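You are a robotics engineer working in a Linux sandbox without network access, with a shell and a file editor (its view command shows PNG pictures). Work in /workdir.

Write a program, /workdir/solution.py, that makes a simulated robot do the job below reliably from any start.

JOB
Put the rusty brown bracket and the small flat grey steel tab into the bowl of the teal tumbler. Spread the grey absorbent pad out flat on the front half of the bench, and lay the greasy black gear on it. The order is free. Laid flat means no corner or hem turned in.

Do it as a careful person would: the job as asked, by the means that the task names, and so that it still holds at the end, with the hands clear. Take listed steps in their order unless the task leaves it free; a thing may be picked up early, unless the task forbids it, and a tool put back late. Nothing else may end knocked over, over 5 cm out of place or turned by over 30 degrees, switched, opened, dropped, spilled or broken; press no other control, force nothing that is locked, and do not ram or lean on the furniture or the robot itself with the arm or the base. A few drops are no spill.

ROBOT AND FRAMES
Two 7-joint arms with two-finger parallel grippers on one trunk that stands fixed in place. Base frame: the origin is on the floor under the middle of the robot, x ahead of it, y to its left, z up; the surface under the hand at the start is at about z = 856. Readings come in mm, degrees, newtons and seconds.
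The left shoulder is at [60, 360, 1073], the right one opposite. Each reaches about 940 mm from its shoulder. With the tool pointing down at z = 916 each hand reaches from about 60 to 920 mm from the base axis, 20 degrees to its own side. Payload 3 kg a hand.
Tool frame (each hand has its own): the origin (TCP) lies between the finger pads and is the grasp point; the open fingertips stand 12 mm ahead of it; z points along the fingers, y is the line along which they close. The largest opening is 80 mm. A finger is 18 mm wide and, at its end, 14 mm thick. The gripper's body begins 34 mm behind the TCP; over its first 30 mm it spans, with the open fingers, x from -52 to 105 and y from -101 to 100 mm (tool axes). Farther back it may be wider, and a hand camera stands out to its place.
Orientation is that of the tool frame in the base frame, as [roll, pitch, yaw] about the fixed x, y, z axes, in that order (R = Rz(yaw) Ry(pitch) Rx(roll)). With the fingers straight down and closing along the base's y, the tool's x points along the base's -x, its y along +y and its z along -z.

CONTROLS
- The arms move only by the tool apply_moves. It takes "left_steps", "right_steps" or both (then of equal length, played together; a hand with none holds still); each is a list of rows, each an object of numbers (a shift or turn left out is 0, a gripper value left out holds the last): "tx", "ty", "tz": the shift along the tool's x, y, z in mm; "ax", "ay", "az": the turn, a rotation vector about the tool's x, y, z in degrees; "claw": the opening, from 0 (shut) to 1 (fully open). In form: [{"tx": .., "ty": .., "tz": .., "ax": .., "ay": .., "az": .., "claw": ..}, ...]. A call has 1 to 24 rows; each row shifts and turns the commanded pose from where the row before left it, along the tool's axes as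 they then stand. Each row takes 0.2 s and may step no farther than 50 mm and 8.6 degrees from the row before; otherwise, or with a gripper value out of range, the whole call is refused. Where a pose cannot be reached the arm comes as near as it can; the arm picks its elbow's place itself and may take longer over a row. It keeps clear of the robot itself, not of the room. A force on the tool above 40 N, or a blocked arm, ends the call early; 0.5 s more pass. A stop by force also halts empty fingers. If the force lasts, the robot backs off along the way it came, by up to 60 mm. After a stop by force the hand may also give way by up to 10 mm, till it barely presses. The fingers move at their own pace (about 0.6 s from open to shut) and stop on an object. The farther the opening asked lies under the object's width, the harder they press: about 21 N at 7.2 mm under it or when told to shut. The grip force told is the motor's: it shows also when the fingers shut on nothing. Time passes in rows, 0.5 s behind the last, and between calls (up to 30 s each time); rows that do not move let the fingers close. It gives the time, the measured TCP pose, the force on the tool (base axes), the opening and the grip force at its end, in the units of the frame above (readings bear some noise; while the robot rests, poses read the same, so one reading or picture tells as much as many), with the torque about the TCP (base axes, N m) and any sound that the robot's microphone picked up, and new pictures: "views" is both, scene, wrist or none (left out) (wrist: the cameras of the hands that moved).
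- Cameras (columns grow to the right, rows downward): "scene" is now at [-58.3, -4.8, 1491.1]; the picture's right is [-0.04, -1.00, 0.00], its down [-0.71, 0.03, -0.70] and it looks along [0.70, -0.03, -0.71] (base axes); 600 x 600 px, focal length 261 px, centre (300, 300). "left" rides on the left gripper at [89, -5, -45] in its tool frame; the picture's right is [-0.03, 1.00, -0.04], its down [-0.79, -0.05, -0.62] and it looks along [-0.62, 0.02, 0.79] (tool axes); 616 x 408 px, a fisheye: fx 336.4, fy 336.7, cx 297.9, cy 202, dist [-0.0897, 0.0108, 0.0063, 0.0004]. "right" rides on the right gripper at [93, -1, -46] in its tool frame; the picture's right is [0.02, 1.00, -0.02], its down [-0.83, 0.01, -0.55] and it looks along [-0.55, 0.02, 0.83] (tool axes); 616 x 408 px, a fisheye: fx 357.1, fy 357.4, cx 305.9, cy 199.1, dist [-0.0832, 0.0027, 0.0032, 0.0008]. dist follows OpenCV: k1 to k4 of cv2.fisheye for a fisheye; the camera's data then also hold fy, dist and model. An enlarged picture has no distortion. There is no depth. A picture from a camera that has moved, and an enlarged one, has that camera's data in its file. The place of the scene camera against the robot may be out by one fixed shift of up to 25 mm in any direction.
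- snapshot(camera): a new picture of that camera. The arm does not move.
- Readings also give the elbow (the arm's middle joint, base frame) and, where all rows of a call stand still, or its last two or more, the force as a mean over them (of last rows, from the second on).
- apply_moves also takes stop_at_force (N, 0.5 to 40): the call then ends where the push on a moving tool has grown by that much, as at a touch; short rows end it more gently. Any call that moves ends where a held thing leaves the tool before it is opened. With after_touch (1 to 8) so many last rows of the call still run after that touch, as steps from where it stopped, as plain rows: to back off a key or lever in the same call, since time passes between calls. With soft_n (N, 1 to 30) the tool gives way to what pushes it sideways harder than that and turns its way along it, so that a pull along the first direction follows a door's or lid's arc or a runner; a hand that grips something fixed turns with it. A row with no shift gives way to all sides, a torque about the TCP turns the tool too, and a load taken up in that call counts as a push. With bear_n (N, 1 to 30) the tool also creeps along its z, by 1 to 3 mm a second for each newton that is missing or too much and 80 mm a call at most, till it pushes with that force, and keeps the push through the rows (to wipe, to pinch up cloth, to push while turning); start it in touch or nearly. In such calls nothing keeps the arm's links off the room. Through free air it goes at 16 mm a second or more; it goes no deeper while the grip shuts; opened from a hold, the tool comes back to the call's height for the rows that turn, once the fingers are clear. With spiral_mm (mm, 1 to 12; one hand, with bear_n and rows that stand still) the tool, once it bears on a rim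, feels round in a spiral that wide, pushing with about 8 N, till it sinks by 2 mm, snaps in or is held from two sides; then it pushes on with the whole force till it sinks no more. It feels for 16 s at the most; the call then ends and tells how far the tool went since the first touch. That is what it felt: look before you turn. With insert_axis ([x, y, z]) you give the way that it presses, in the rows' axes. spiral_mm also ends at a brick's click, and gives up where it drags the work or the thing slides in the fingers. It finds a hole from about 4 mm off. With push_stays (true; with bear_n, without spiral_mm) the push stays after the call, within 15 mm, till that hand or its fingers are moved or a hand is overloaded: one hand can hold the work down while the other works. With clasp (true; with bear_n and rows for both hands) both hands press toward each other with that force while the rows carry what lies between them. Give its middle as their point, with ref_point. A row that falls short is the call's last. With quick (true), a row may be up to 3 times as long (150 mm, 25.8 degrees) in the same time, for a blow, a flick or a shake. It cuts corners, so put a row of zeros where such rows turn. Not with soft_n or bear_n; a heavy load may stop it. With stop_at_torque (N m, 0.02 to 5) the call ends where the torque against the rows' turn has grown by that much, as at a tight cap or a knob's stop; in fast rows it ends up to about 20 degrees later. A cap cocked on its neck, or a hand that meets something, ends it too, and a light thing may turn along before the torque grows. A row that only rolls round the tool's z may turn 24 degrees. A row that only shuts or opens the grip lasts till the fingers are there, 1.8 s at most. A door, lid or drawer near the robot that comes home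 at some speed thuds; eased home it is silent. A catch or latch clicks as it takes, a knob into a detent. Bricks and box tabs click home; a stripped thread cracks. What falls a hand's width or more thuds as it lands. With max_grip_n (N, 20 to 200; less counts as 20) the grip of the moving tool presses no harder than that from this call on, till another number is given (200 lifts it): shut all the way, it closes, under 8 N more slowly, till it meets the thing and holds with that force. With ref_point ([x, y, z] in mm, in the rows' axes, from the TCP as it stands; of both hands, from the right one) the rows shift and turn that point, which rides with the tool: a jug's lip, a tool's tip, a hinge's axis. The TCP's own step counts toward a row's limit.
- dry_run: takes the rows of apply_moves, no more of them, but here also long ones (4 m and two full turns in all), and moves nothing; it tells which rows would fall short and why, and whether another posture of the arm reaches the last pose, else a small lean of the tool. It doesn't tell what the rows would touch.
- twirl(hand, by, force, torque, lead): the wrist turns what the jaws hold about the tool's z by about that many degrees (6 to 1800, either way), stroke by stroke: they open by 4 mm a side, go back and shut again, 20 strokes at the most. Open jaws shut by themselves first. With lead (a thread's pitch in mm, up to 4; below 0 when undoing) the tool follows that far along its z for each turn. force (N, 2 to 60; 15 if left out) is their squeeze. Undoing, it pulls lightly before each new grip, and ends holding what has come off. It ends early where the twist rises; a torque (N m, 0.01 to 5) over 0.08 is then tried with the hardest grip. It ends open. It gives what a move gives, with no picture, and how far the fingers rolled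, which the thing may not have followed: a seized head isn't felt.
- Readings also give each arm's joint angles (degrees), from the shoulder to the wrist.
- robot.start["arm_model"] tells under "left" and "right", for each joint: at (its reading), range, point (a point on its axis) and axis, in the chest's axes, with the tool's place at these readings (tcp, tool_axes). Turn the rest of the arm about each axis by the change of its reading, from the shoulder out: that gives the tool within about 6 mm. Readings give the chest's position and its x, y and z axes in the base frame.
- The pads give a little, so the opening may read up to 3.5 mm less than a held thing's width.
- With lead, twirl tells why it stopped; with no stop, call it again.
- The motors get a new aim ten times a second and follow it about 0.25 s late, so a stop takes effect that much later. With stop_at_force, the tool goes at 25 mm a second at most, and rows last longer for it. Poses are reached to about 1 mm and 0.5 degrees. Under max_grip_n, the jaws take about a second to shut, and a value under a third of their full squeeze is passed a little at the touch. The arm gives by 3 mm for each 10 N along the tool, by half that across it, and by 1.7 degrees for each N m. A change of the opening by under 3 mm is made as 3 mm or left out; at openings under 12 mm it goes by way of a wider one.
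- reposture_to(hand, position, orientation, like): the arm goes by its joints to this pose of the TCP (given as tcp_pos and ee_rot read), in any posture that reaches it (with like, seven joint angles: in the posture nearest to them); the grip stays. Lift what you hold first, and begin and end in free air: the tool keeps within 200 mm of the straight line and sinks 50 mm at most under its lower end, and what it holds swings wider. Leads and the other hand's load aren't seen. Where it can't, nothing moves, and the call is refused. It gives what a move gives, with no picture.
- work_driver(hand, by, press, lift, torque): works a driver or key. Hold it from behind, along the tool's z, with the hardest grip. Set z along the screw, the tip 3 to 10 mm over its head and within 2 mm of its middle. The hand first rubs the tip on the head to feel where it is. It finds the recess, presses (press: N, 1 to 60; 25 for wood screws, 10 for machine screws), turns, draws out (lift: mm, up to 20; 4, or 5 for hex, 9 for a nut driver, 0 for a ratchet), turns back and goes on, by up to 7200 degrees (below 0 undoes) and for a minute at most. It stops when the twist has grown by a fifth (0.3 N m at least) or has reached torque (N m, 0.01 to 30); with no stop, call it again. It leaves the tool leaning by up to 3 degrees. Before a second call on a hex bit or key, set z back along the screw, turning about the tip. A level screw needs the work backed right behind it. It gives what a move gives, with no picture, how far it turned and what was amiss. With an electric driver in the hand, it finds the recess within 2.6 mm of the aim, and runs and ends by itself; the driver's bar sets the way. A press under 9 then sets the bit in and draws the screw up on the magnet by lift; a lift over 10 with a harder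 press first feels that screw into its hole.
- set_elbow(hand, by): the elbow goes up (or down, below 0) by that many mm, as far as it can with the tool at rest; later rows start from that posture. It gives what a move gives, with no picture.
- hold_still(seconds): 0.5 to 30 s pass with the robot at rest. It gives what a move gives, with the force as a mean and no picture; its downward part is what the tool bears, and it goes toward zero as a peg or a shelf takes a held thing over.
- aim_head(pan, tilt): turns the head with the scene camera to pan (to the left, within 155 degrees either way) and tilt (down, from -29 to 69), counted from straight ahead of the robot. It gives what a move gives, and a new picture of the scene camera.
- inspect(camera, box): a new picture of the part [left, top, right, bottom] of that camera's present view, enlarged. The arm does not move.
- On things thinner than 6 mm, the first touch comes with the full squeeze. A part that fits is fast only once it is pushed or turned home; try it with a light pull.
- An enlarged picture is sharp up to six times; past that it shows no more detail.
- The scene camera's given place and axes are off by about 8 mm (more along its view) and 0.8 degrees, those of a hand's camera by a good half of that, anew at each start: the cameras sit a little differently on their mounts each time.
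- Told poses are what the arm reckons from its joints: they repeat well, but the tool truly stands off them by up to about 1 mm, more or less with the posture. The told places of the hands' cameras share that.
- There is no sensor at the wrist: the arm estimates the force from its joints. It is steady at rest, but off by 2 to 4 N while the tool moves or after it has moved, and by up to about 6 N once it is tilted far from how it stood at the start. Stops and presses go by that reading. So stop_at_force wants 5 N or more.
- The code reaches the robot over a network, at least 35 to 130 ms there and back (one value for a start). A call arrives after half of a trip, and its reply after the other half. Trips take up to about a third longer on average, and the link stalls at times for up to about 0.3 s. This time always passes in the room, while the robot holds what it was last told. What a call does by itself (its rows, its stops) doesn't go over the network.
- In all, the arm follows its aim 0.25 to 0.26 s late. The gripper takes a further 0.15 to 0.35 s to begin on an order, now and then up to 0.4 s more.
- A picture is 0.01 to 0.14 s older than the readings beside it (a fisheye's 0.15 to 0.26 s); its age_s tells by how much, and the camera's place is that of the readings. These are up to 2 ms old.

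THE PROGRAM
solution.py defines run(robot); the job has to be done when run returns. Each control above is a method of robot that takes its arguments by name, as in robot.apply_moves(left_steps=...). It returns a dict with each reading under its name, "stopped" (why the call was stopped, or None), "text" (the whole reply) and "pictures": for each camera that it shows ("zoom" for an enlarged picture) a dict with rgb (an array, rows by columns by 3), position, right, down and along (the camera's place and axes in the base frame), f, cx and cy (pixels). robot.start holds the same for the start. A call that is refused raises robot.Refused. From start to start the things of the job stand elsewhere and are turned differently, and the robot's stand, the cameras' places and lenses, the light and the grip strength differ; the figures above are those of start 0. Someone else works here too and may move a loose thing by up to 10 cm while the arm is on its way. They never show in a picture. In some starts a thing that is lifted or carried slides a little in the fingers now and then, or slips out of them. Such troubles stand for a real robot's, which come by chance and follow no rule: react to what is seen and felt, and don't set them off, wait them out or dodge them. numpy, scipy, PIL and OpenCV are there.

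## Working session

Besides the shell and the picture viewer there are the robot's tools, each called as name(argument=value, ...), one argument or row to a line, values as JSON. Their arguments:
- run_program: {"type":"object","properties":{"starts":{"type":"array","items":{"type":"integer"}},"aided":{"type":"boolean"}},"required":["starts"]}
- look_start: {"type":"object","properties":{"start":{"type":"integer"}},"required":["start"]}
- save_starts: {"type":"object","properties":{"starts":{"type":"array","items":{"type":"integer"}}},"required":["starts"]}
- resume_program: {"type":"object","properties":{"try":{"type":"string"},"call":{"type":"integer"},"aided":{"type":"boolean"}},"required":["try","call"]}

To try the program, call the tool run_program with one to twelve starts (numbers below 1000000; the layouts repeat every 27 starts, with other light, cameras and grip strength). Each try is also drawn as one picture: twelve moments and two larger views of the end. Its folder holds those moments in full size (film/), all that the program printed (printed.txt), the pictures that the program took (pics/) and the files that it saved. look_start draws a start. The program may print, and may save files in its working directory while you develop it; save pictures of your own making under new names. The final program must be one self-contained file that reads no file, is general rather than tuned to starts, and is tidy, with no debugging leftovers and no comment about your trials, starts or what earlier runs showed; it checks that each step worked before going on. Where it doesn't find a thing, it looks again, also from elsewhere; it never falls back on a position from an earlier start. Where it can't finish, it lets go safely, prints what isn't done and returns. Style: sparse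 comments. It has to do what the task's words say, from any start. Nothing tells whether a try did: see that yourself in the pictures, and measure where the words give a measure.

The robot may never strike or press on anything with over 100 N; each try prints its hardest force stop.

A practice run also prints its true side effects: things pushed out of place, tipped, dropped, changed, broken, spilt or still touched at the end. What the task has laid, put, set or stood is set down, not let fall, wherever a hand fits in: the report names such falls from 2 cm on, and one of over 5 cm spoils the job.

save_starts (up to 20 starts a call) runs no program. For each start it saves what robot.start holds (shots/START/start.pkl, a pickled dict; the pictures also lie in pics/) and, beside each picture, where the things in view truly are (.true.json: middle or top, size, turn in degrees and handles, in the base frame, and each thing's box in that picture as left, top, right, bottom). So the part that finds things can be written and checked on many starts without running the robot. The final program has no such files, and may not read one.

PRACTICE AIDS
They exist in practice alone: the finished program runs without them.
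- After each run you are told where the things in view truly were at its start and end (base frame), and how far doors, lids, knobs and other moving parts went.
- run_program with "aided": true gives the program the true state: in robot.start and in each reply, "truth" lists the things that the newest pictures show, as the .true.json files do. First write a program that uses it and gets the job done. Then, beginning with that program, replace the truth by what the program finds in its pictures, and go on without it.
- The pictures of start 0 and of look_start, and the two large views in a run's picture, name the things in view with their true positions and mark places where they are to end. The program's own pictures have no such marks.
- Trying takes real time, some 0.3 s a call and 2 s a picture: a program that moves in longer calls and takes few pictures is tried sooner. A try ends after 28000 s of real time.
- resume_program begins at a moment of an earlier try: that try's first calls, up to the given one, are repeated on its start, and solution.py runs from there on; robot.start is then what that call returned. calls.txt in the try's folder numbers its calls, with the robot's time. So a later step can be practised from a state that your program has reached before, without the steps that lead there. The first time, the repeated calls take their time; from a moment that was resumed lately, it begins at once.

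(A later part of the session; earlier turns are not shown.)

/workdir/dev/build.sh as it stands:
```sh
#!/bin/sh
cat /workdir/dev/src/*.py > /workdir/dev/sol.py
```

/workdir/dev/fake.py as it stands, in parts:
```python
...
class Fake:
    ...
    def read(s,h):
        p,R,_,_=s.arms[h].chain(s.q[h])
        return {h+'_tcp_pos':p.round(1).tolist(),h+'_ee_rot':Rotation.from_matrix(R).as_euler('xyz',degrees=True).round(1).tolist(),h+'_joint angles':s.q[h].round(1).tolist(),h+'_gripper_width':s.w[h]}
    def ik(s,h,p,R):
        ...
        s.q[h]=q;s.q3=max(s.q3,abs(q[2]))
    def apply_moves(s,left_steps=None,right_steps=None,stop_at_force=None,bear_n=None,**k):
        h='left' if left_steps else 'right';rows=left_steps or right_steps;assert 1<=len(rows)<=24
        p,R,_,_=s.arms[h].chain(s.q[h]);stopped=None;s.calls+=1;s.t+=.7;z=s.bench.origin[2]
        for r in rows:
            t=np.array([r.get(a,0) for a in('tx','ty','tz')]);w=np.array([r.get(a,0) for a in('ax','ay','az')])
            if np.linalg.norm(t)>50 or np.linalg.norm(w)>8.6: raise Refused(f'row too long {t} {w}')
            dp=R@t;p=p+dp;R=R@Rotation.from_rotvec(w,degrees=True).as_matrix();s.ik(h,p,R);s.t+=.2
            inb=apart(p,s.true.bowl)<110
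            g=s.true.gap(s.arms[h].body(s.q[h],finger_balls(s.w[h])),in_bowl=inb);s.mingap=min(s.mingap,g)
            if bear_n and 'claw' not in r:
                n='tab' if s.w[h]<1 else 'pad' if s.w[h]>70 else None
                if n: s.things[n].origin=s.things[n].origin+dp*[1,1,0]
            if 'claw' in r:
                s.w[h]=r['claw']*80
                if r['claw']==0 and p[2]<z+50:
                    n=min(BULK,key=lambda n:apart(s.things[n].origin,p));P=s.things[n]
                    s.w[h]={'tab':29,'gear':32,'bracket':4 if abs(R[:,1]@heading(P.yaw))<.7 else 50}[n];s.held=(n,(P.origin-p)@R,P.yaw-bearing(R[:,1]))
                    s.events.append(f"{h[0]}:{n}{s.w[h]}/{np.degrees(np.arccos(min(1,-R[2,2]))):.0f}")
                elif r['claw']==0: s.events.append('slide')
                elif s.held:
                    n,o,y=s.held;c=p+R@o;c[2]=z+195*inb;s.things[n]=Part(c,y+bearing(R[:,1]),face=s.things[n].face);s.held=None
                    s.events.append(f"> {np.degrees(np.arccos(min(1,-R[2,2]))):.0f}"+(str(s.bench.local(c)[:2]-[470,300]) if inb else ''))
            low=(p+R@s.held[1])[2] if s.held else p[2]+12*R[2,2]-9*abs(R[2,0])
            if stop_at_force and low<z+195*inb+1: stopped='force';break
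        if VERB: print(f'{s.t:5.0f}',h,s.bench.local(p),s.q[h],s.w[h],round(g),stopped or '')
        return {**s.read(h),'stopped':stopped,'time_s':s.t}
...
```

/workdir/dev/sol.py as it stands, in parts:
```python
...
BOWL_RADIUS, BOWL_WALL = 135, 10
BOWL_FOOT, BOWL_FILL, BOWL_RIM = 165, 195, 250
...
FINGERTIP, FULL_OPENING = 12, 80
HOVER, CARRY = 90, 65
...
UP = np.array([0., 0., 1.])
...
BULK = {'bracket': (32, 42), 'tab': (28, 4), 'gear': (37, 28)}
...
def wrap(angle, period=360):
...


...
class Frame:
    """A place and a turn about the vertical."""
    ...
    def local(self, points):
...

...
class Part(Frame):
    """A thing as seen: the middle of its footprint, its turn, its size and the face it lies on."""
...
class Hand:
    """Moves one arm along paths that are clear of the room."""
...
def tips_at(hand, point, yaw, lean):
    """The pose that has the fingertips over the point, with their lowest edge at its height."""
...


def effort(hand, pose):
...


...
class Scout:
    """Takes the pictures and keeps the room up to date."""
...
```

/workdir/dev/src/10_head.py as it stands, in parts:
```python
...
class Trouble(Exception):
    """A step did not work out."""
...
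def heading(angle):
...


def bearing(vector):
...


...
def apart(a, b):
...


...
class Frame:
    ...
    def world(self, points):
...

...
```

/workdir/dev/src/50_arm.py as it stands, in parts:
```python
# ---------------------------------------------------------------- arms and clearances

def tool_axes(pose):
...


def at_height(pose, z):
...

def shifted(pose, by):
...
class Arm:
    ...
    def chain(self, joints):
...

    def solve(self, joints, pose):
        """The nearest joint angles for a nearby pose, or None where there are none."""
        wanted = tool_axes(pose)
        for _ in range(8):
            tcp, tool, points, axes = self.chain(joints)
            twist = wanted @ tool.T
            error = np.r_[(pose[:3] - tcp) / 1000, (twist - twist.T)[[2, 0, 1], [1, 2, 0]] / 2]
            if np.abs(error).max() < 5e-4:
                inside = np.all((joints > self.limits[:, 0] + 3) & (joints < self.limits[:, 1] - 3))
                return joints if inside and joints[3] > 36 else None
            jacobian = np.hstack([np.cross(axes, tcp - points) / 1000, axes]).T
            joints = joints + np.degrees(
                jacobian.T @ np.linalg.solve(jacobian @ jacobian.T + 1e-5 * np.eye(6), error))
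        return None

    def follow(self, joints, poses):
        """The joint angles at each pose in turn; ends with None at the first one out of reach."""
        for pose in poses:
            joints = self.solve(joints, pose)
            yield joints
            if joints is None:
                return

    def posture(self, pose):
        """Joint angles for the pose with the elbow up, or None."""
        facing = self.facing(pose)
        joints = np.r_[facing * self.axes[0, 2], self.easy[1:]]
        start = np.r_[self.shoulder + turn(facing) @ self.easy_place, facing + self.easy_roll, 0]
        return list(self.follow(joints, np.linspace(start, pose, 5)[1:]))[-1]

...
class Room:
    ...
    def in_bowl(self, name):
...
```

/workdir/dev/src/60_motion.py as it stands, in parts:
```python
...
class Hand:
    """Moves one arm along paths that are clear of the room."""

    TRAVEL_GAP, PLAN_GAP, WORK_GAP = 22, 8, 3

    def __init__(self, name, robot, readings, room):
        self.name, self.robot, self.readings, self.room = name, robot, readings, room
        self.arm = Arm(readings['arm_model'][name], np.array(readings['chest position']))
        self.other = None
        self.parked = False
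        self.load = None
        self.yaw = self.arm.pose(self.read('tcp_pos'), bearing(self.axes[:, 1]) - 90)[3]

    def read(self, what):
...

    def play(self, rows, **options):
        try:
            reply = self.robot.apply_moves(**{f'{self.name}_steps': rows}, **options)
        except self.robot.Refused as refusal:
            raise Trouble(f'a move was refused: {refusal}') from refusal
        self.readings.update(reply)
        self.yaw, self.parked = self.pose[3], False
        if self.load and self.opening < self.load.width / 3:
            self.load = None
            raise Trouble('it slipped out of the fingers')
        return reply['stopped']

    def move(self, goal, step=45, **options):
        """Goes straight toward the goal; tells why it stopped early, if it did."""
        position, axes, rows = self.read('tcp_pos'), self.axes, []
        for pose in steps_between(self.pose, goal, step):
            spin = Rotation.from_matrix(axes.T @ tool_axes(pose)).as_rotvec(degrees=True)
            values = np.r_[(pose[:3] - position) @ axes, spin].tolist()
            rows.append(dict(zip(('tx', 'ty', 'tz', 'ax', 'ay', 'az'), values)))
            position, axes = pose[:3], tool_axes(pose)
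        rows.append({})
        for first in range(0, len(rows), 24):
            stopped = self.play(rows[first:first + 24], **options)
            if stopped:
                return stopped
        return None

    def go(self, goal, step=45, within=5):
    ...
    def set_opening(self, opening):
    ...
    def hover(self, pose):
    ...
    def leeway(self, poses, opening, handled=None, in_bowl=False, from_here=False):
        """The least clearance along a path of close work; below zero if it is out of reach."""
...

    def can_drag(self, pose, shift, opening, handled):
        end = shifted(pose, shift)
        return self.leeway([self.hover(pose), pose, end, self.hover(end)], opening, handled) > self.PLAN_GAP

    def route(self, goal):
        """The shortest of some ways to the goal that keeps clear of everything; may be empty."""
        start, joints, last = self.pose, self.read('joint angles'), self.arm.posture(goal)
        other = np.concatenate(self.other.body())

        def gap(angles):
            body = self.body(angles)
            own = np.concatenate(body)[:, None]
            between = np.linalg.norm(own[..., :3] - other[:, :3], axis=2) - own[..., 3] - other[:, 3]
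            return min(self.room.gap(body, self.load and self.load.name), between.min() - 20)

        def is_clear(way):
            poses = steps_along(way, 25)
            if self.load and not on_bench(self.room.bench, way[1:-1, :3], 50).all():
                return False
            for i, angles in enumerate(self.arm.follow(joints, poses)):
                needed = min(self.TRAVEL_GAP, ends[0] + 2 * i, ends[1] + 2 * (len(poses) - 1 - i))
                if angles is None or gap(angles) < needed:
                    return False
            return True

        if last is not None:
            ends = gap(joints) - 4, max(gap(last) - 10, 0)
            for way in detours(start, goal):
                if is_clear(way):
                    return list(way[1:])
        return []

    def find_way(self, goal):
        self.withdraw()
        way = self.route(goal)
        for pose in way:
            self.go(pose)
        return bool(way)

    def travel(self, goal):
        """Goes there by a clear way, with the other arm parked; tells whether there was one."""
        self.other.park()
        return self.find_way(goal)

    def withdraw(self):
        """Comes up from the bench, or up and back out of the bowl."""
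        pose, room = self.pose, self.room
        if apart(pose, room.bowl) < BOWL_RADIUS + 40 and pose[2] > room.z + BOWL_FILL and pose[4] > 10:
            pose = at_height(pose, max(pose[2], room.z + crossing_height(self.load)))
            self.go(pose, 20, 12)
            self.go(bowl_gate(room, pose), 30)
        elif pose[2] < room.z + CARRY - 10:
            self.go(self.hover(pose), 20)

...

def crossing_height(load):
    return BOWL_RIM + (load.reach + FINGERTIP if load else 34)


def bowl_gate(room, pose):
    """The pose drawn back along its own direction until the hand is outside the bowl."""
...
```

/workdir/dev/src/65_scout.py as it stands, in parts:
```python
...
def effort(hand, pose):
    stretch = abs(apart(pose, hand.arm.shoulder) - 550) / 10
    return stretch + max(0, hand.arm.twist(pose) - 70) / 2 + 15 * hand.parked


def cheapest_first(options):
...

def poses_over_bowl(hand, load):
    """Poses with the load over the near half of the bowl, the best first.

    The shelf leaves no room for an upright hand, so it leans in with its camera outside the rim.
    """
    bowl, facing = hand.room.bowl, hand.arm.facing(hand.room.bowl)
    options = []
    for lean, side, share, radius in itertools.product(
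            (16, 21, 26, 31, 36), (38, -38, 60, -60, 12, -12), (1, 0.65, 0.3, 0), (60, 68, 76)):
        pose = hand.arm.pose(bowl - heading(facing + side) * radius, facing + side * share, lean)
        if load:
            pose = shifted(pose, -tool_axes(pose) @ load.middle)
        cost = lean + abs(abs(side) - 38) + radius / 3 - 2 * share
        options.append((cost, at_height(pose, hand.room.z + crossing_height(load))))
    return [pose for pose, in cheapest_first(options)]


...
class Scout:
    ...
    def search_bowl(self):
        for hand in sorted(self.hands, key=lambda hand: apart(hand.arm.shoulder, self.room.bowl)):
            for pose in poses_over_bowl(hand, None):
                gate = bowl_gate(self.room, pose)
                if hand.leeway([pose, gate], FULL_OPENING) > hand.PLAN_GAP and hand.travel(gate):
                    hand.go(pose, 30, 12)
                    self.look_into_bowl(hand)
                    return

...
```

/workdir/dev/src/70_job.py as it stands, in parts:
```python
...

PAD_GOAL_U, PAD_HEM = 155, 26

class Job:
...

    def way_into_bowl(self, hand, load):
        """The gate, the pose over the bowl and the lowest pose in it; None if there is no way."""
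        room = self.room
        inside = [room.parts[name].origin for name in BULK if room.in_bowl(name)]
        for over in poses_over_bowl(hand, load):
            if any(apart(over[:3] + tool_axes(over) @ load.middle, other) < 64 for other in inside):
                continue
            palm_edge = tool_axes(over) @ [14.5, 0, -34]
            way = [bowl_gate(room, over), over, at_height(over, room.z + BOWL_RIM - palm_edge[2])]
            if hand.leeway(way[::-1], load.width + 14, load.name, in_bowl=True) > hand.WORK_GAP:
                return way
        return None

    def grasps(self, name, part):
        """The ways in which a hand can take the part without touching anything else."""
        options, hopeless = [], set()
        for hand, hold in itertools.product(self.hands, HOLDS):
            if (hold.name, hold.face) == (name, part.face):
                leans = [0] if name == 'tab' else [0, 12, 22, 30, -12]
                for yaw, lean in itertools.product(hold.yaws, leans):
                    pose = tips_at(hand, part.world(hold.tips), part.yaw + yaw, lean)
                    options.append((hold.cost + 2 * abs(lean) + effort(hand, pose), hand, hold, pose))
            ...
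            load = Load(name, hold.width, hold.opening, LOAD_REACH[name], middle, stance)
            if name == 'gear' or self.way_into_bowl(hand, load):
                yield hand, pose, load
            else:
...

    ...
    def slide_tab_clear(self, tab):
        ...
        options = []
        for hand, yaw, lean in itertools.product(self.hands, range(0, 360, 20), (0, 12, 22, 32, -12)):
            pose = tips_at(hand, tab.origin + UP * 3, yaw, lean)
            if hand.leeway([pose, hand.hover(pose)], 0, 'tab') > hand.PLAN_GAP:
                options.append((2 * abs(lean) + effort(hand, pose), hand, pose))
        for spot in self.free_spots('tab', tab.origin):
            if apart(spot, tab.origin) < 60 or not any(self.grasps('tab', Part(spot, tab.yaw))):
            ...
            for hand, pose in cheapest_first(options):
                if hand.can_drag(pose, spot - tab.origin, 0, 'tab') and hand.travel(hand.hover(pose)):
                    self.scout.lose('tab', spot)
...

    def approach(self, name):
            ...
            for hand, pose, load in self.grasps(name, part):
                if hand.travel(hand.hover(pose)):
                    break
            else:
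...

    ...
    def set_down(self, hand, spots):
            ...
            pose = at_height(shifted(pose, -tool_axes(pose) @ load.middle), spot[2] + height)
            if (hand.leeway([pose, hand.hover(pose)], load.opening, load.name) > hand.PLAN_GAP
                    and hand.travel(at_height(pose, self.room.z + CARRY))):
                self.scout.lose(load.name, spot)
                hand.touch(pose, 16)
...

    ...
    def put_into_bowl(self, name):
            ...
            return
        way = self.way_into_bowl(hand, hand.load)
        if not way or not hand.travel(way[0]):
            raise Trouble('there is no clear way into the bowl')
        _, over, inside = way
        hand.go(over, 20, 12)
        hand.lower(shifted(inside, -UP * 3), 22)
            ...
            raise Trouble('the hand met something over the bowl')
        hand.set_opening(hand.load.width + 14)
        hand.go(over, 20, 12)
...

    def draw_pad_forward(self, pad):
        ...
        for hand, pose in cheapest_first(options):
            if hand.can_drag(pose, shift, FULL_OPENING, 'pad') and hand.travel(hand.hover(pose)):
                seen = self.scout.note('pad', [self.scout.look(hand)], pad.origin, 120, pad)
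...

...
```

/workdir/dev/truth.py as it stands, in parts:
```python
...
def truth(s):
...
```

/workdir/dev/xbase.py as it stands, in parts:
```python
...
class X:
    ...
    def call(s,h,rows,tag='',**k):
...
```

```bash
cd /workdir/dev; python - <<'E'
def sub(f,*pairs):
    s=open(f).read()
    for a,b in zip(pairs[::2],pairs[1::2]):
        assert s.count(a)==1,(f,a,s.count(a)); s=s.replace(a,b)
    open(f,'w').write(s)
open('ed.py','w').write('''def sub(f,*pairs):
    f='/workdir/dev/'+f;s=open(f).read()
    for a,b in zip(pairs[::2],pairs[1::2]):
        assert s.count(a)==1,(f,a,s.count(a)); s=s.replace(a,b)
    open(f,'w').write(s)
def cut(f,a,b,new):
    f='/workdir/dev/'+f;s=open(f).read();i=s.index(a);j=s.index(b,i) if b else len(s)
    open(f,'w').write(s[:i]+new+s[j:])
''')
from ed import *
sub('src/50_arm.py','def solve(self, joints, pose):','def solve(self, joints, pose, free):',
"            jacobian = np.hstack([np.cross(axes, tcp - points) / 1000, axes]).T\n","            jacobian = np.hstack([np.cross(axes, tcp - points) / 1000, axes]).T * free\n",
"def follow(self, joints, poses):","def follow(self, joints, poses, free=1):","self.solve(joints, pose)","self.solve(joints, pose, free)",
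"np.linspace(start, pose, 5)[1:]))[-1]","np.linspace(start, pose, 5)[1:], free=np.arange(7) != 2))[-1]",
"with the elbow up, or None","with the elbow at its highest, or None")
cut('src/60_motion.py',"    def play(","    def move(",'''    def call(self, control, **arguments):
        try:
            reply = control(**arguments)
        except self.robot.Refused as refusal:
            raise Trouble(f'a move was refused: {refusal}') from refusal
        self.readings.update(reply)
        self.yaw, self.parked = self.pose[3], False
        if self.load and self.opening < self.load.width / 3:
            self.load = None
            raise Trouble('it slipped out of the fingers')
        return reply['stopped']

    def play(self, rows, **options):
        return self.call(self.robot.apply_moves, **{f'{self.name}_steps': rows}, **options)

''')
cut('src/60_motion.py',"    def can_drag(","    def route(",'''    def begin(self, poses, opening, handled=None, in_bowl=False):
        """Travels to the start of a path of close work if all of it is clear; tells whether it is."""
        return (self.leeway(poses[::-1], opening, handled, in_bowl) > self.PLAN_GAP and self.travel(poses[0])
                and self.leeway(poses, opening, handled, in_bowl, from_here=True) > self.WORK_GAP)

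    def begin_drag(self, pose, shift, opening, handled):
        end = shifted(pose, shift)
        return self.begin([self.hover(pose), pose, end, self.hover(end)], opening, handled)

''')
cut('src/60_motion.py',"    def find_way(","    def travel(",'''    def find_way(self, goal):
        self.withdraw()
        way = self.route(goal)
        self.dead_ends = 0 if way else self.dead_ends + 1
        if self.dead_ends % 8 == 7:
            raise Trouble(f'the {self.name} arm finds no clear way')
        for pose in way:
            self.go(pose)
        if way:
            self.raise_elbow(goal)
        return bool(way)

    def raise_elbow(self, pose):
        """Undoes the sideways drift that the elbow gathers along the way."""
        to_top = self.arm.chain(self.arm.posture(pose))[2][3] - self.read('elbow')
        if np.linalg.norm(to_top) > 45:
            self.call(self.robot.set_elbow, hand=self.name, by=max(float(to_top[2]), 5))

''')
sub('src/60_motion.py',"        self.load = None\n        self.yaw =","        self.load = None\n        self.dead_ends = 0\n        self.yaw =",
"22, 8, 3","22, 7, 2",
"""            pose = at_height(pose, max(pose[2], room.z + crossing_height(self.load)))
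            self.go(pose, 20, 12)
            self.go(bowl_gate(room, pose), 30)
""","""            gate, over, _ = bowl_way(room, pose, self.load)
            if over[2] > pose[2] + 5:
                self.go(over, 20, 12)
            self.go(at_height(gate, max(gate[2], pose[2])), 30)
""")
cut('src/60_motion.py',"def crossing_height",None,'''def bowl_way(room, pose, load):
    """Three poses: in front of the bowl, over it, and down in it with the palm at the rim."""
    back = -heading(pose[3])
    crossing = at_height(pose, room.z + BOWL_RIM + (load.reach + 10 if load else 38))
    gate = shifted(crossing, back * (BOWL_RADIUS + 90 - (pose[:3] - room.bowl) @ back))
    palm_edge = tool_axes(pose) @ [14.5, 0, -34]
    return [gate, shifted(crossing, back * 15), at_height(pose, room.z + BOWL_RIM - palm_edge[2])]


''')
cut('src/65_scout.py',"def poses_over_bowl","# ----------",'''def ways_into_bowl(hand, load):
    """Ways that bring the load down in the near half of the bowl, the best first.

    The shelf leaves no room for an upright hand, so it leans in with its camera outside the rim.
    """
    room, facing = hand.room, hand.arm.facing(hand.room.bowl)
    inside = [room.parts[name].origin for name in BULK if room.in_bowl(name)]
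    options = []
    for lean, side, share, radius in itertools.product(
            range(16, 47, 5), (38, -38, 60, -60, 12, -12), (1, 0.65, 0.3, 0), (60, 68, 76)):
        spot = room.bowl - heading(facing + side) * radius
        pose = hand.arm.pose(spot, facing + side * share, lean)
        if load:
            pose = shifted(pose, -tool_axes(pose) @ load.middle)
        if not load or all(apart(spot, other) > 64 for other in inside):
            options.append((lean + abs(abs(side) - 38) + radius / 4 - 2 * share, pose))
    return (bowl_way(room, pose, load) for pose, in cheapest_first(options))


''')
sub('src/65_scout.py',"15 * hand.parked","35 * hand.parked",
"""            for pose in poses_over_bowl(hand, None):
                gate = bowl_gate(self.room, pose)
                if hand.leeway([pose, gate], FULL_OPENING) > hand.PLAN_GAP and hand.travel(gate):
                    hand.go(pose, 30, 12)
""","""            for gate, over, _ in ways_into_bowl(hand, None):
                if hand.begin([gate, over], FULL_OPENING):
                    hand.go(over, 30, 12)
""")
cut('src/70_job.py',"    def way_into_bowl","    def grasps","")
sub('src/70_job.py',"            if name == 'gear' or self.way_into_bowl(hand, load):\n",
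"""            if name == 'gear' or any(hand.leeway(way[::-1], load.width + RELEASE, name, True) > hand.PLAN_GAP
                                     for way in ways_into_bowl(hand, load)):
""","PAD_GOAL_U, PAD_HEM = 155, 26","RELEASE = 14\nPAD_GOAL_U, PAD_HEM = 155, 26",
"hand.can_drag(pose, spot - tab.origin, 0, 'tab') and hand.travel(hand.hover(pose))","hand.begin_drag(pose, spot - tab.origin, 0, 'tab')",
"                if hand.travel(hand.hover(pose)):\n","                if hand.begin([hand.hover(pose), pose], load.opening, name):\n",
"""            if (hand.leeway([pose, hand.hover(pose)], load.opening, load.name) > hand.PLAN_GAP
                    and hand.travel(at_height(pose, self.room.z + CARRY))):
""","""            if hand.begin([at_height(pose, self.room.z + CARRY), pose, hand.hover(pose)], load.opening, load.name):
""","""        way = self.way_into_bowl(hand, hand.load)
        if not way or not hand.travel(way[0]):
            raise Trouble('there is no clear way into the bowl')
        _, over, inside = way
""","""        opening = hand.load.width + RELEASE
        for gate, over, inside in ways_into_bowl(hand, hand.load):
            if hand.begin([gate, over, inside], opening, name, in_bowl=True):
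                break
        else:
            raise Trouble('there is no clear way into the bowl')
""","hand.set_opening(hand.load.width + 14)","hand.set_opening(opening)",
"hand.can_drag(pose, shift, FULL_OPENING, 'pad') and hand.travel(hand.hover(pose))","hand.begin_drag(pose, shift, FULL_OPENING, 'pad')")
sub('fake.py',"    def apply_moves(","""    def set_elbow(s,hand,by):
        A=s.arms[hand];p,R,pts,_=A.chain(s.q[hand]);s.t+=2;s.events.append('^')
        y=bearing(R[:,1])-90;q=A.posture(A.pose(p,y,bearing([-R[2,2],R[:,2]@heading(y)])))
        if q is not None: s.q[hand]=q
        return {**s.read(hand),'stopped':None}
    def apply_moves(""")
E
./build.sh; timeout 400 python fake.py 2>&1 | cut -c1-230
```

```text
0 The job is done.
    cpu 1 sim 186 calls 66 pics 18 q3 38 gap 8 ^ ^ r[-49 -0] ^ r[ 1 20] r[ 51 -15] ^ ^ l[-49 -0] ^ l[ 1 20] l[ 51 -15] ^ l:bracket4/0 ^ > 16[-49. -24.] l:tab29/0 ^ > 16[-39.  45.] ^ ^ ^ ^ ^ ^ r:gear32/0 ^ > 0 ^ ^ ^
1 The job is done.
    cpu 1 sim 179 calls 65 pics 18 q3 53 gap 11 ^ l[-50  0] ^ l[ 0 20] ^ l[ 50 -15] l[-50  0] ^ l[ 0 20] ^ l[ 50 -15] ^ l:bracket4/0 ^ > 16[-52.  16.] ^ l:tab29/0 ^ > 16[-39. -65.] ^ ^ ^ ^ ^ l:gear32/0 ^ > 0 ^
2 The job is done.
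    cpu 2 sim 194 calls 67 pics 18 q3 24 gap 8 ^ r[-50 -0] ^ r[-0 20] ^ r[ 50 -15] ^ ^ l[-50 -0] l[-0 20] ^ l[ 50 -15] ^ l:bracket4/0 ^ > 31[-52. -27.] ^ l:tab29/0 ^ > 31[-39.  54.] ^ ^ ^ ^ ^ ^ r:gear32/0 ^ > 0 ^ ^ ^
3 The job is done.
    cpu 2 sim 247 calls 91 pics 23 q3 24 gap 6 ^ ^ r[-50  0] r[ 0 20] ^ r[ 50 -15] ^ ^ l[-50 -0] l[ 0 20] ^ l[ 50 -15] ^ l:bracket4/0 ^ > 16[-30.  45.] ^ slide ^ ^ ^ l:tab29/0 ^ > 16[-63. -25.] ^ ^ ^ ^ r:gear32/0 ^ > 0 ^ ^ ^ ^ ^ ^
4 The job is done.
    cpu 2 sim 210 calls 76 pics 20 q3 53 gap 8 ^ ^ l[-48  0] ^ l[ 2 20] ^ l[ 52 -15] ^ l[-48  0] ^ l[ 2 20] ^ l[ 52 -15] ^ l:bracket4/12 ^ > 16[-56.  17.] ^ slide ^ ^ ^ l:tab29/0 ^ > 16[-39. -65.] ^ ^ ^ ^ l:gear32/0 ^ > 0
5 The job is done.
    cpu 1 sim 192 calls 65 pics 18 q3 49 gap 8 ^ ^ l[-50  0] ^ l[-0 20] ^ l[ 50 -15] ^ l[-50  0] ^ l[-0 20] ^ l[ 50 -15] ^ l:bracket4/0 ^ > 16[-32. -44.] ^ l:tab29/0 ^ > 16[-55.  22.] ^ ^ ^ ^ ^ ^ l:gear32/0 ^ > 0 ^ ^ ^
6 The job is done.
    cpu 1 sim 195 calls 66 pics 18 q3 46 gap 8 ^ ^ l[-53 -0] ^ l[-3 20] ^ l[ 47 -15] ^ l[-53 -0] ^ l[-3 20] ^ l[ 47 -15] ^ l:bracket4/0 ^ > 16[-51.  19.] ^ l:tab29/0 ^ > 16[-43. -62.] ^ ^ ^ ^ ^ ^ l:gear32/0 ^ > 0 ^ ^ ^
7 The job is done.
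    cpu 2 sim 199 calls 67 pics 18 q3 33 gap 8 ^ ^ r[-50 15] ^ r[-0 20] ^ r[25 15] ^ l[-50  0] ^ l[-25 20] ^ l[ -0 -15] ^ l:bracket50/22 ^ > 16[-77. -13.] ^ l:tab29/0 ^ > 21[-26.  62.] ^ ^ ^ ^ ^ ^ ^ r:gear32/22 ^ > 22 ^ ^ ^ ^
8 The job is done.
    cpu 2 sim 184 calls 64 pics 18 q3 18 gap 12 ^ ^ r[-51 -0] ^ r[-1 20] ^ r[ 49 -15] ^ r[-51 -0] ^ r[-1 20] ^ r[ 49 -15] ^ r:bracket4/0 ^ > 36[-59.  28.] ^ r:tab29/0 ^ > 41[-33. -49.] ^ ^ ^ ^ ^ ^ r:gear32/0 ^ > 0 ^ ^ ^
9 The job is done.
    cpu 1 sim 229 calls 80 pics 21 q3 49 gap 8 ^ ^ l[-52 -0] ^ l[-2 20] ^ l[ 48 -15] ^ l[-52 -0] ^ l[-2 20] ^ l[ 48 -15] ^ l:bracket4/0 ^ > 16[-31. -44.] ^ l:tab29/0 ^ > 16[-55.  22.] ^ ^ ^ l:gear32/0 ^ > 0 ^ ^ ^ ^ ^ ^ l:gear32/0 
10 The job is done.
    cpu 1 sim 188 calls 66 pics 18 q3 30 gap 10 ^ r[-51 -0] ^ r[-1 20] r[ 49 -15] ^ l[-51  0] ^ l[-1 20] ^ l[ 49 -15] ^ l:bracket4/0 ^ > 16[-50. -21.] ^ l:tab29/0 ^ > 16[-41.  54.] ^ ^ ^ ^ ^ ^ ^ r:gear32/0 ^ > 0 ^ ^ ^
11 The job is done.
    cpu 1 sim 180 calls 65 pics 18 q3 52 gap 8 ^ ^ l[-49 -0] ^ l[ 1 20] ^ l[ 51 -15] ^ l[-49 -0] ^ l[ 1 20] ^ l[ 51 -15] ^ l:bracket4/0 ^ > 16[-30. -45.] ^ l:tab29/0 ^ > 16[-56.  20.] ^ ^ ^ ^ l:gear32/0 ^ > 0
12 The job is done.
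    cpu 1 sim 205 calls 70 pics 18 q3 27 gap 12 ^ r[-49 -0] ^ r[ 1 20] ^ r[ 51 -15] ^ l[-49  0] ^ l[ 1 20] ^ l[ 51 -15] ^ l:bracket4/0 ^ > 16[-49. -24.] ^ l:tab29/0 ^ > 16[-43.  52.] ^ ^ ^ ^ ^ ^ ^ r:gear32/0 ^ > 0 ^ ^ ^
13 The job is done.
    cpu 2 sim 212 calls 76 pics 20 q3 31 gap 7 ^ ^ r[-49  0] r[ 1 20] ^ r[ 51 -15] ^ r[-49  0] r[ 1 20] ^ r[ 51 -15] ^ r:bracket4/0 ^ > 31[-46.  22.] ^ slide ^ ^ ^ r:tab29/0 ^ > 31[-37. -56.] ^ ^ ^ ^ ^ ^ r:gear32/0 ^ > 0 ^ ^ ^
14 The job is done.
    cpu 1 sim 197 calls 66 pics 18 q3 31 gap 11 ^ ^ l[-52 -0] ^ l[-2 20] ^ ^ r[ 48 -15] ^ ^ l[-52  0] l[-2 20] ^ l[ 48 -15] ^ l:bracket4/0 ^ > 16[-50.  22.] ^ l:tab29/0 ^ > 16[-41. -53.] ^ ^ ^ ^ ^ ^ l:gear32/0 ^ > 0 ^ ^ ^
15 The job is done.
    cpu 1 sim 187 calls 65 pics 18 q3 44 gap 8 ^ ^ l[-50 -0] ^ l[ 0 20] ^ l[ 50 -15] ^ l[-50  0] l[ 0 20] ^ l[ 50 -15] ^ l:bracket4/0 ^ > 16[-31. -45.] ^ l:tab29/0 ^ > 16[-56.  21.] ^ ^ ^ ^ ^ ^ l:gear32/0 ^ > 0 ^ ^
16 Setback (tab in the bowl): no hand can get at the tab.
Setback (tab in the bowl): no hand can get at the tab.
Setback (tab in the bowl): no hand can get at the tab.
Setback (tab in the bowl): no hand can get at the tab.
Setback (tab in the bowl): no hand can get at the tab.
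Setback (tab in the bowl): no hand can get at the tab.
Not done: tab in the bowl.
    cpu 15 sim 147 calls 49 pics 16 q3 30 gap 14 ^ ^ r[-49  0] r[ 1 20] ^ r[ 51 -15] ^ r[-49  0] r[ 1 20] ^ r[ 51 -15] ^ r:bracket4/0 ^ > 26[-25. -45.] ^ ^ ^ ^ ^ ^ r:gear32/0 ^ > 0 ^ ^ ^
17 The job is done.
    cpu 1 sim 187 calls 68 pics 18 q3 30 gap 8 ^ ^ r[-50  0] ^ r[-1 20] r[ 49 -15] ^ l[-51 -0] ^ l[-0 20] ^ l[ 49 -15] ^ l:bracket4/0 ^ > 16[-50. -21.] ^ l:tab29/0 ^ > 16[-40.  54.] ^ ^ ^ ^ r:gear32/0 ^ > 0 ^
18 The job is done.
    cpu 1 sim 219 calls 75 pics 20 q3 44 gap 7 ^ ^ l[-49 -0] ^ l[ 1 20] ^ l[ 51 -15] ^ l[-49  0] ^ l[ 1 20] ^ l[ 51 -15] ^ l:bracket4/0 ^ > 16[-50.  21.] ^ slide ^ ^ ^ l:tab29/0 ^ > 16[-41. -54.] ^ ^ ^ ^ ^ ^ l:gear32/0 ^ > 0 ^ ^ ^
19 The job is done.
    cpu 1 sim 179 calls 65 pics 18 q3 26 gap 10 ^ ^ r[-50  0] r[ 0 20] ^ r[ 50 -15] ^ r[-50  0] r[ 0 20] ^ r[ 50 -15] ^ r:bracket4/0 ^ > 26[-25. -45.] ^ r:tab29/0 ^ > 26[-63.  23.] ^ ^ ^ ^ ^ ^ r:gear32/0 ^ > 0 ^ ^ ^
20 The job is done.
    cpu 1 sim 188 calls 64 pics 18 q3 42 gap 10 ^ ^ l[-49  0] ^ l[ 1 20] ^ l[ 51 -15] ^ l[-49  0] ^ l[ 1 20] ^ l[ 51 -15] ^ l:bracket4/0 ^ > 16[-50.  21.] ^ l:tab29/0 ^ > 16[-41. -54.] ^ ^ ^ ^ ^ ^ l:gear32/0 ^ > 0 ^ ^ ^
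21 The job is done.
    cpu 1 sim 188 calls 64 pics 18 q3 39 gap 7 ^ ^ l[-52 -0] l[-2 20] ^ l[ 48 -15] ^ l[-52 -0] ^ l[-2 20] ^ l[ 48 -15] ^ l:bracket4/0 ^ > 16[-32. -44.] l:tab29/0 ^ > 16[-55.  22.] ^ ^ ^ ^ ^ ^ l:gear32/0 ^ > 0 ^ ^ ^
22 The job is done.
    cpu 1 sim 192 calls 67 pics 18 q3 27 gap 8 ^ ^ r[-51  0] ^ r[-1 20] r[ 49 -15] ^ l[-51 -0] ^ l[-1 20] ^ l[ 49 -15] ^ l:bracket4/0 ^ > 16[-36.  41.] ^ l:tab29/0 ^ > 16[-53. -27.] ^ ^ ^ ^ ^ ^ r:gear32/0 ^ > 0 ^ ^ ^
23 The job is done.
    cpu 1 sim 202 calls 74 pics 20 q3 45 gap 8 ^ ^ r[-50 -0] ^ r[-0 20] ^ r[ 50 -15] ^ r[-50 -0] ^ r[-0 20] r[ 50 -15] ^ r:bracket4/0 ^ > 16[-48.  25.] slide ^ r:tab29/0 ^ > 16[-39. -45.] ^ ^ ^ ^ ^ ^ r:gear32/0 ^ > 0 ^ ^ ^
24 The job is done.
    cpu 2 sim 218 calls 77 pics 20 q3 34 gap 6 ^ r[-51 -0] ^ r[-1 20] ^ r[ 49 -15] ^ ^ l[-51  0] l[-1 20] ^ l[ 49 -15] ^ l:bracket4/0 ^ > 26[-35.  58.] ^ slide ^ ^ ^ l:tab29/0 ^ > 31[-63. -24.] ^ ^ ^ ^ ^ ^ ^ r:gear32/0 ^ > 0 ^ ^ ^
25 The job is done.
    cpu 1 sim 197 calls 68 pics 18 q3 31 gap 8 ^ r[-51 -0] ^ r[-1 20] ^ r[ 49 -15] ^ ^ l[-51 -0] ^ l[-1 20] l[ 49 -15] ^ l:bracket4/0 ^ > 16[-49. -23.] l:tab29/0 ^ > 16[-37.  46.] ^ ^ ^ ^ ^ ^ ^ r:gear32/0 ^ > 0 ^ ^ ^
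26 The job is done.
    cpu 1 sim 188 calls 68 pics 18 q3 48 gap 8 ^ l[-49 -0] l[ 1 20] ^ ^ r[ 51 -15] ^ l[-49  0] ^ l[ 1 20] ^ l[ 51 -15] ^ l:bracket4/22 ^ > 16[-37. -50.] ^ l:tab29/0 ^ > 16[-55.  22.] ^ ^ ^ ^ l:gear32/0 ^ > 0 ^
```

```bash
cd /workdir/dev; python - <<'E'
from ed import *
cut('src/60_motion.py',"    def begin(","    def begin_drag(",'''    def begin(self, poses, opening, handled=None, in_bowl=False):
        """Travels to the start of a path of close work if all of it is clear; tells whether it is."""
        if self.leeway(poses[::-1], opening, handled, in_bowl) < self.PLAN_GAP or not self.travel(poses[0]):
            return False
        if self.leeway(poses, opening, handled, in_bowl, from_here=True) < self.PLAN_GAP:
            self.raise_elbow(20)
        return self.leeway(poses, opening, handled, in_bowl, from_here=True) > self.WORK_GAP

''')
cut('src/60_motion.py',"        if way:\n            self.raise_elbow","    def travel(",'''        if way:
            self.raise_elbow(150)
        return bool(way)

    def raise_elbow(self, tolerated):
        """Undoes the sideways drift that the elbow gathers along the way."""
        joints = self.arm.posture(self.pose)
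        if joints is not None:
            to_top = self.arm.chain(joints)[2][3] - self.read('elbow')
            if np.linalg.norm(to_top) > tolerated:
                self.call(self.robot.set_elbow, hand=self.name, by=max(float(to_top[2]), 5))

''')
sub('src/70_job.py',"""        for hand, yaw, lean in itertools.product(self.hands, range(0, 360, 20), (0, 12, 22, 32, -12)):
            pose = tips_at(hand, tab.origin + UP * 3, yaw, lean)
            if hand.leeway([pose, hand.hover(pose)], 0, 'tab') > hand.PLAN_GAP:
                options.append((2 * abs(lean) + effort(hand, pose), hand, pose))
""","""        for hand, yaw, lean, off_middle in itertools.product(
                self.hands, range(0, 360, 20), (0, 12, 22, -12), (0, 12, -12)):
            pose = tips_at(hand, tab.world([off_middle, 0, 3]), self.room.bench.yaw + yaw, lean)
            if hand.leeway([pose], 0, 'tab') > hand.PLAN_GAP:
                options.append((2 * abs(lean) + 3 * abs(off_middle) + effort(hand, pose), hand, pose))
""")
sub('fake.py',"        p,R,_,_=s.arms[h].chain(s.q[h])\n        return {","        p,R,pts,_=s.arms[h].chain(s.q[h])\n        return {h+'_elbow':pts[3].tolist(),")
E
./build.sh; timeout 400 python fake.py 2>&1 | sed 's/[lr]\[[-0-9 ]*\] //g' | cut -c1-200 | paste - -
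```

```text
0 The job is done.	    cpu 1 sim 150 calls 66 pics 18 q3 34 gap 8 l:bracket4/0 > 16[-49. -24.] l:tab29/0 > 16[-39.  45.] ^ r:gear32/0 > 0
1 The job is done.	    cpu 1 sim 147 calls 65 pics 18 q3 46 gap 11 l:bracket4/0 > 16[-52.  16.] l:tab29/0 > 16[-39. -65.] l:gear32/0 > 0
2 The job is done.	    cpu 2 sim 154 calls 67 pics 18 q3 25 gap 8 l:bracket4/0 > 31[-52. -27.] l:tab29/0 > 31[-39.  54.] r:gear32/0 > 0
3 The job is done.	    cpu 2 sim 191 calls 91 pics 23 q3 21 gap 6 l:bracket4/0 > 16[-30.  45.] slide l:tab29/0 > 16[-63. -25.] r:gear32/0 > 0 r:gear32/0 > 0
4 The job is done.	    cpu 2 sim 177 calls 76 pics 20 q3 157 gap 8 ^ ^ l:bracket4/12 > 16[-56.  17.] slide l:tab29/0 > 16[-39. -65.] l:gear32/0 > 0
5 The job is done.	    cpu 1 sim 154 calls 65 pics 18 q3 46 gap 8 ^ l:bracket4/0 > 16[-32. -44.] l:tab29/0 > 16[-55.  22.] l:gear32/0 > 0 ^
6 The job is done.	    cpu 1 sim 155 calls 66 pics 18 q3 27 gap 8 ^ l:bracket4/0 > 16[-51.  19.] l:tab29/0 > 16[-43. -62.] l:gear32/0 > 0
7 The job is done.	    cpu 2 sim 152 calls 66 pics 18 q3 19 gap 5 l:bracket50/22 > 16[-77. -13.] l:tab29/0 > 21[-27.  62.] r:gear32/22 > 22
8 The job is done.	    cpu 2 sim 142 calls 64 pics 18 q3 29 gap 12 r:bracket4/0 > 36[-59.  28.] r:tab29/0 > 41[-33. -49.] r:gear32/0 > 0
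9 The job is done.	    cpu 1 sim 179 calls 80 pics 21 q3 41 gap 8 l:bracket4/0 > 16[-31. -44.] l:tab29/0 > 16[-55.  22.] l:gear32/0 > 0 l:gear32/0 > 0
10 The job is done.	    cpu 1 sim 148 calls 66 pics 18 q3 33 gap 10 l:bracket4/0 > 16[-50. -22.] l:tab29/0 > 16[-41.  54.] r:gear32/0 > 0
11 The job is done.	    cpu 1 sim 150 calls 65 pics 18 q3 100 gap 8 l:bracket4/0 > 16[-30. -45.] l:tab29/0 > 16[-56.  20.] l:gear32/0 ^ > 0
12 The job is done.	    cpu 1 sim 163 calls 70 pics 18 q3 22 gap 12 l:bracket4/0 > 16[-49. -24.] l:tab29/0 > 16[-43.  52.] r:gear32/0 > 0
13 The job is done.	    cpu 2 sim 170 calls 76 pics 20 q3 31 gap 7 ^ r:bracket4/0 > 31[-46.  22.] slide r:tab29/0 > 31[-37. -56.] r:gear32/0 > 0
14 The job is done.	    cpu 1 sim 157 calls 66 pics 18 q3 44 gap 11 ^ l:bracket4/0 > 16[-50.  22.] l:tab29/0 > 16[-41. -53.] l:gear32/0 > 0 ^
15 The job is done.	    cpu 1 sim 153 calls 65 pics 18 q3 64 gap 8 ^ l:bracket4/0 > 16[-31. -45.] l:tab29/0 > 16[-56.  21.] l:gear32/0 > 0 ^
16 The job is done.	    cpu 2 sim 166 calls 75 pics 20 q3 46 gap 6 ^ r:bracket4/0 > 26[-25. -45.] slide r:tab29/0 > 26[-64.  20.] r:gear32/0 > 0
17 The job is done.	    cpu 1 sim 155 calls 68 pics 18 q3 30 gap 8 l:bracket4/0 > 16[-50. -21.] l:tab29/0 > 16[-40.  54.] r:gear32/0 > 0
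18 The job is done.	    cpu 2 sim 170 calls 75 pics 20 q3 42 gap 8 l:bracket4/0 > 16[-50.  21.] slide l:tab29/0 > 16[-41. -54.] l:gear32/0 > 0
19 The job is done.	    cpu 1 sim 142 calls 65 pics 18 q3 29 gap 10 r:bracket4/0 > 26[-25. -45.] r:tab29/0 > 26[-63.  23.] r:gear32/0 > 0
20 The job is done.	    cpu 1 sim 145 calls 64 pics 18 q3 27 gap 10 l:bracket4/0 > 16[-50.  21.] l:tab29/0 > 16[-41. -54.] l:gear32/0 > 0
21 The job is done.	    cpu 1 sim 150 calls 64 pics 18 q3 38 gap 7 l:bracket4/0 > 16[-32. -44.] l:tab29/0 > 16[-55.  22.] l:gear32/0 > 0
22 The job is done.	    cpu 1 sim 152 calls 67 pics 18 q3 22 gap 8 l:bracket4/0 > 16[-36.  41.] l:tab29/0 > 16[-53. -27.] r:gear32/0 > 0
23 The job is done.	    cpu 2 sim 170 calls 75 pics 20 q3 134 gap 8 ^ ^ r:bracket4/0 > 16[-48.  25.] slide ^ r:tab29/0 > 16[-39. -45.] r:gear32/0 > 0
24 The job is done.	    cpu 3 sim 172 calls 77 pics 20 q3 27 gap 6 l:bracket4/0 > 26[-35.  58.] slide l:tab29/0 > 31[-63. -24.] ^ r:gear32/0 > 0
25 The job is done.	    cpu 1 sim 157 calls 68 pics 18 q3 29 gap 8 l:bracket4/0 > 16[-49. -23.] l:tab29/0 > 16[-37.  46.] r:gear32/0 > 0
26 The job is done.	    cpu 1 sim 158 calls 68 pics 18 q3 48 gap 8 ^ l:bracket4/22 > 16[-37. -50.] l:tab29/0 > 16[-55.  22.] l:gear32/0 > 0
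```

```bash
cd /workdir/dev; cat > harness.py <<'EOF'


# ======== development harness ========
import pickle, traceback
np.set_printoptions(precision=1, suppress=True, linewidth=220)
NAMES = {'tab': 'burred tab', 'bracket': 'rusty bracket', 'gear': 'greasy gear', 'pad': 'absorbent pad'}
LOG = {'views': [], 'notes': [], 'calls': []}
TRACE = open('trace.txt', 'w')
def trace(*a): print(*a, file=TRACE, flush=True)
_view, _call, _note, _run = Scout.view, Hand.call, Scout.note, run
def view_(self, camera, reply):
    v = _view(self, camera, reply); p = dict(reply['pictures'][camera]); p['rgb'] = cv2.imencode('.png', p['rgb'])[1].tobytes()
    v.truth = {t['name']: t for t in reply.get('truth', []) if 'moves' not in t and (t['name'] != 'tumbler bowl' or 'top' in t)}; v.id = len(LOG['views'])
    LOG['views'].append(dict(camera=camera, picture=p, truth=v.truth, readings={k: x for k, x in self.readings.items() if k.startswith(camera)}))
    trace('   view', v.id, camera, {n: (v.truth[m]['centre'], v.truth[m].get('yaw'), v.truth[m].get('tilt')) for n, m in NAMES.items() if m in v.truth})
    return v
def call_(self, control, **k):
    try: return _call(self, control, **k)
    finally:
        r = self.readings; rows = k.get(self.name + '_steps', []); p = self.pose
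        extra = [l[:110] for l in r['text'].split('\n') if not l.startswith(('left', 'right', 'chest', 'head', 'time'))]
        trace(r['time_s'], self.name[0], len(rows), {a: b for a, b in k.items() if 'steps' not in a} or '', self.room.bench.local(p[:3]), p[3:] - [self.room.bench.yaw, 0], 'F', self.read('contact_force'), 'w', self.opening, 'q', self.read('joint angles').round().astype(int), extra or '')
def note_(self, name, views, spot, reach, expected=None):
    part = _note(self, name, views, spot, reach, expected)
    d = lambda p: p and (p.origin, p.yaw, p.size, p.face)
    LOG['notes'].append(dict(name=name, views=[v.id for v in views], spot=spot, reach=reach, expected=d(expected), found=d(part)))
    t = true_part(name, views)
    trace('   note', name, [v.id for v in views], reach, part and (self.room.bench.local(part.origin), round(part.yaw), part.size, part.face, getattr(part, 'score', '')), 'ERR' if t and part else '', (part.origin - t.origin, round(wrap(part.yaw - t.yaw, 360 if name == 'bracket' else 180))) if t and part else '')
    return part
def true_part(name, views):
    for v in views[::-1]:
        t = v.truth.get(NAMES[name])
        if t and name == 'pad':
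            c = np.array(t['own_corners']); a, b = (c[0] + c[1] - c[2] - c[3]) / 2, (c[1] + c[2] - c[0] - c[3]) / 2
            return Part([*c.mean(0)[:2], c[:, 2].min() - 1], bearing(a), (np.linalg.norm(a), np.linalg.norm(b)))
        if t: return Part([*t['centre'][:2], t['foot_top_z'][0]], t['yaw'], face='leg' if name == 'bracket' else 'flat')
Scout.view, Hand.call, Scout.note = view_, call_, note_
if USE_TRUTH:
    def find_thing(name, views, room, spot, reach, expected=None):
        p = true_part(name, views)
        return p if p and apart(p.origin, spot) < reach and abs(p.origin[2] - spot[2]) < 40 else None
    def measure_(self, views):
        T = {k: t for v in LOG['views'] for k, t in v['truth'].items()}; r = self.room
        o = np.array(T['cleaning bench']['top']); w = np.array(T['tumbler bowl']['top']); yaw = bearing(w - o) - bearing([310, 300])
        r.bench = Frame(o - heading(yaw) * 160, yaw); r.bowl = np.r_[w[:2], o[2]]; r.doubt = 0; j = T.get('degreaser jug')
        r.jug = (Frame([*j['centre'][:2], o[2]], j['yaw']) if j else Frame(r.bench.world([450, -250, 0])), [((-90, -90, 0), (90, 90, 275))])
    Scout.measure = measure_
def run(robot):
    try: _run(robot)
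    finally: pickle.dump(LOG, open('log.pkl', 'wb'))
EOF
cat > deploy.sh <<'EOF'
#!/bin/sh
# usage: deploy.sh truth|log|final
cd /workdir/dev; ./build.sh
case $1 in
 truth) (cat sol.py; echo; echo "USE_TRUTH = True"; cat harness.py) > ../solution.py;;
 log) (cat sol.py; echo; echo "USE_TRUTH = False"; cat harness.py) > ../solution.py;;
 final) cp sol.py ../solution.py;;
esac
python -m py_compile ../solution.py; rm -rf ../__pycache__
EOF
chmod +x deploy.sh; ./deploy.sh truth
```

```text
(no output)
```

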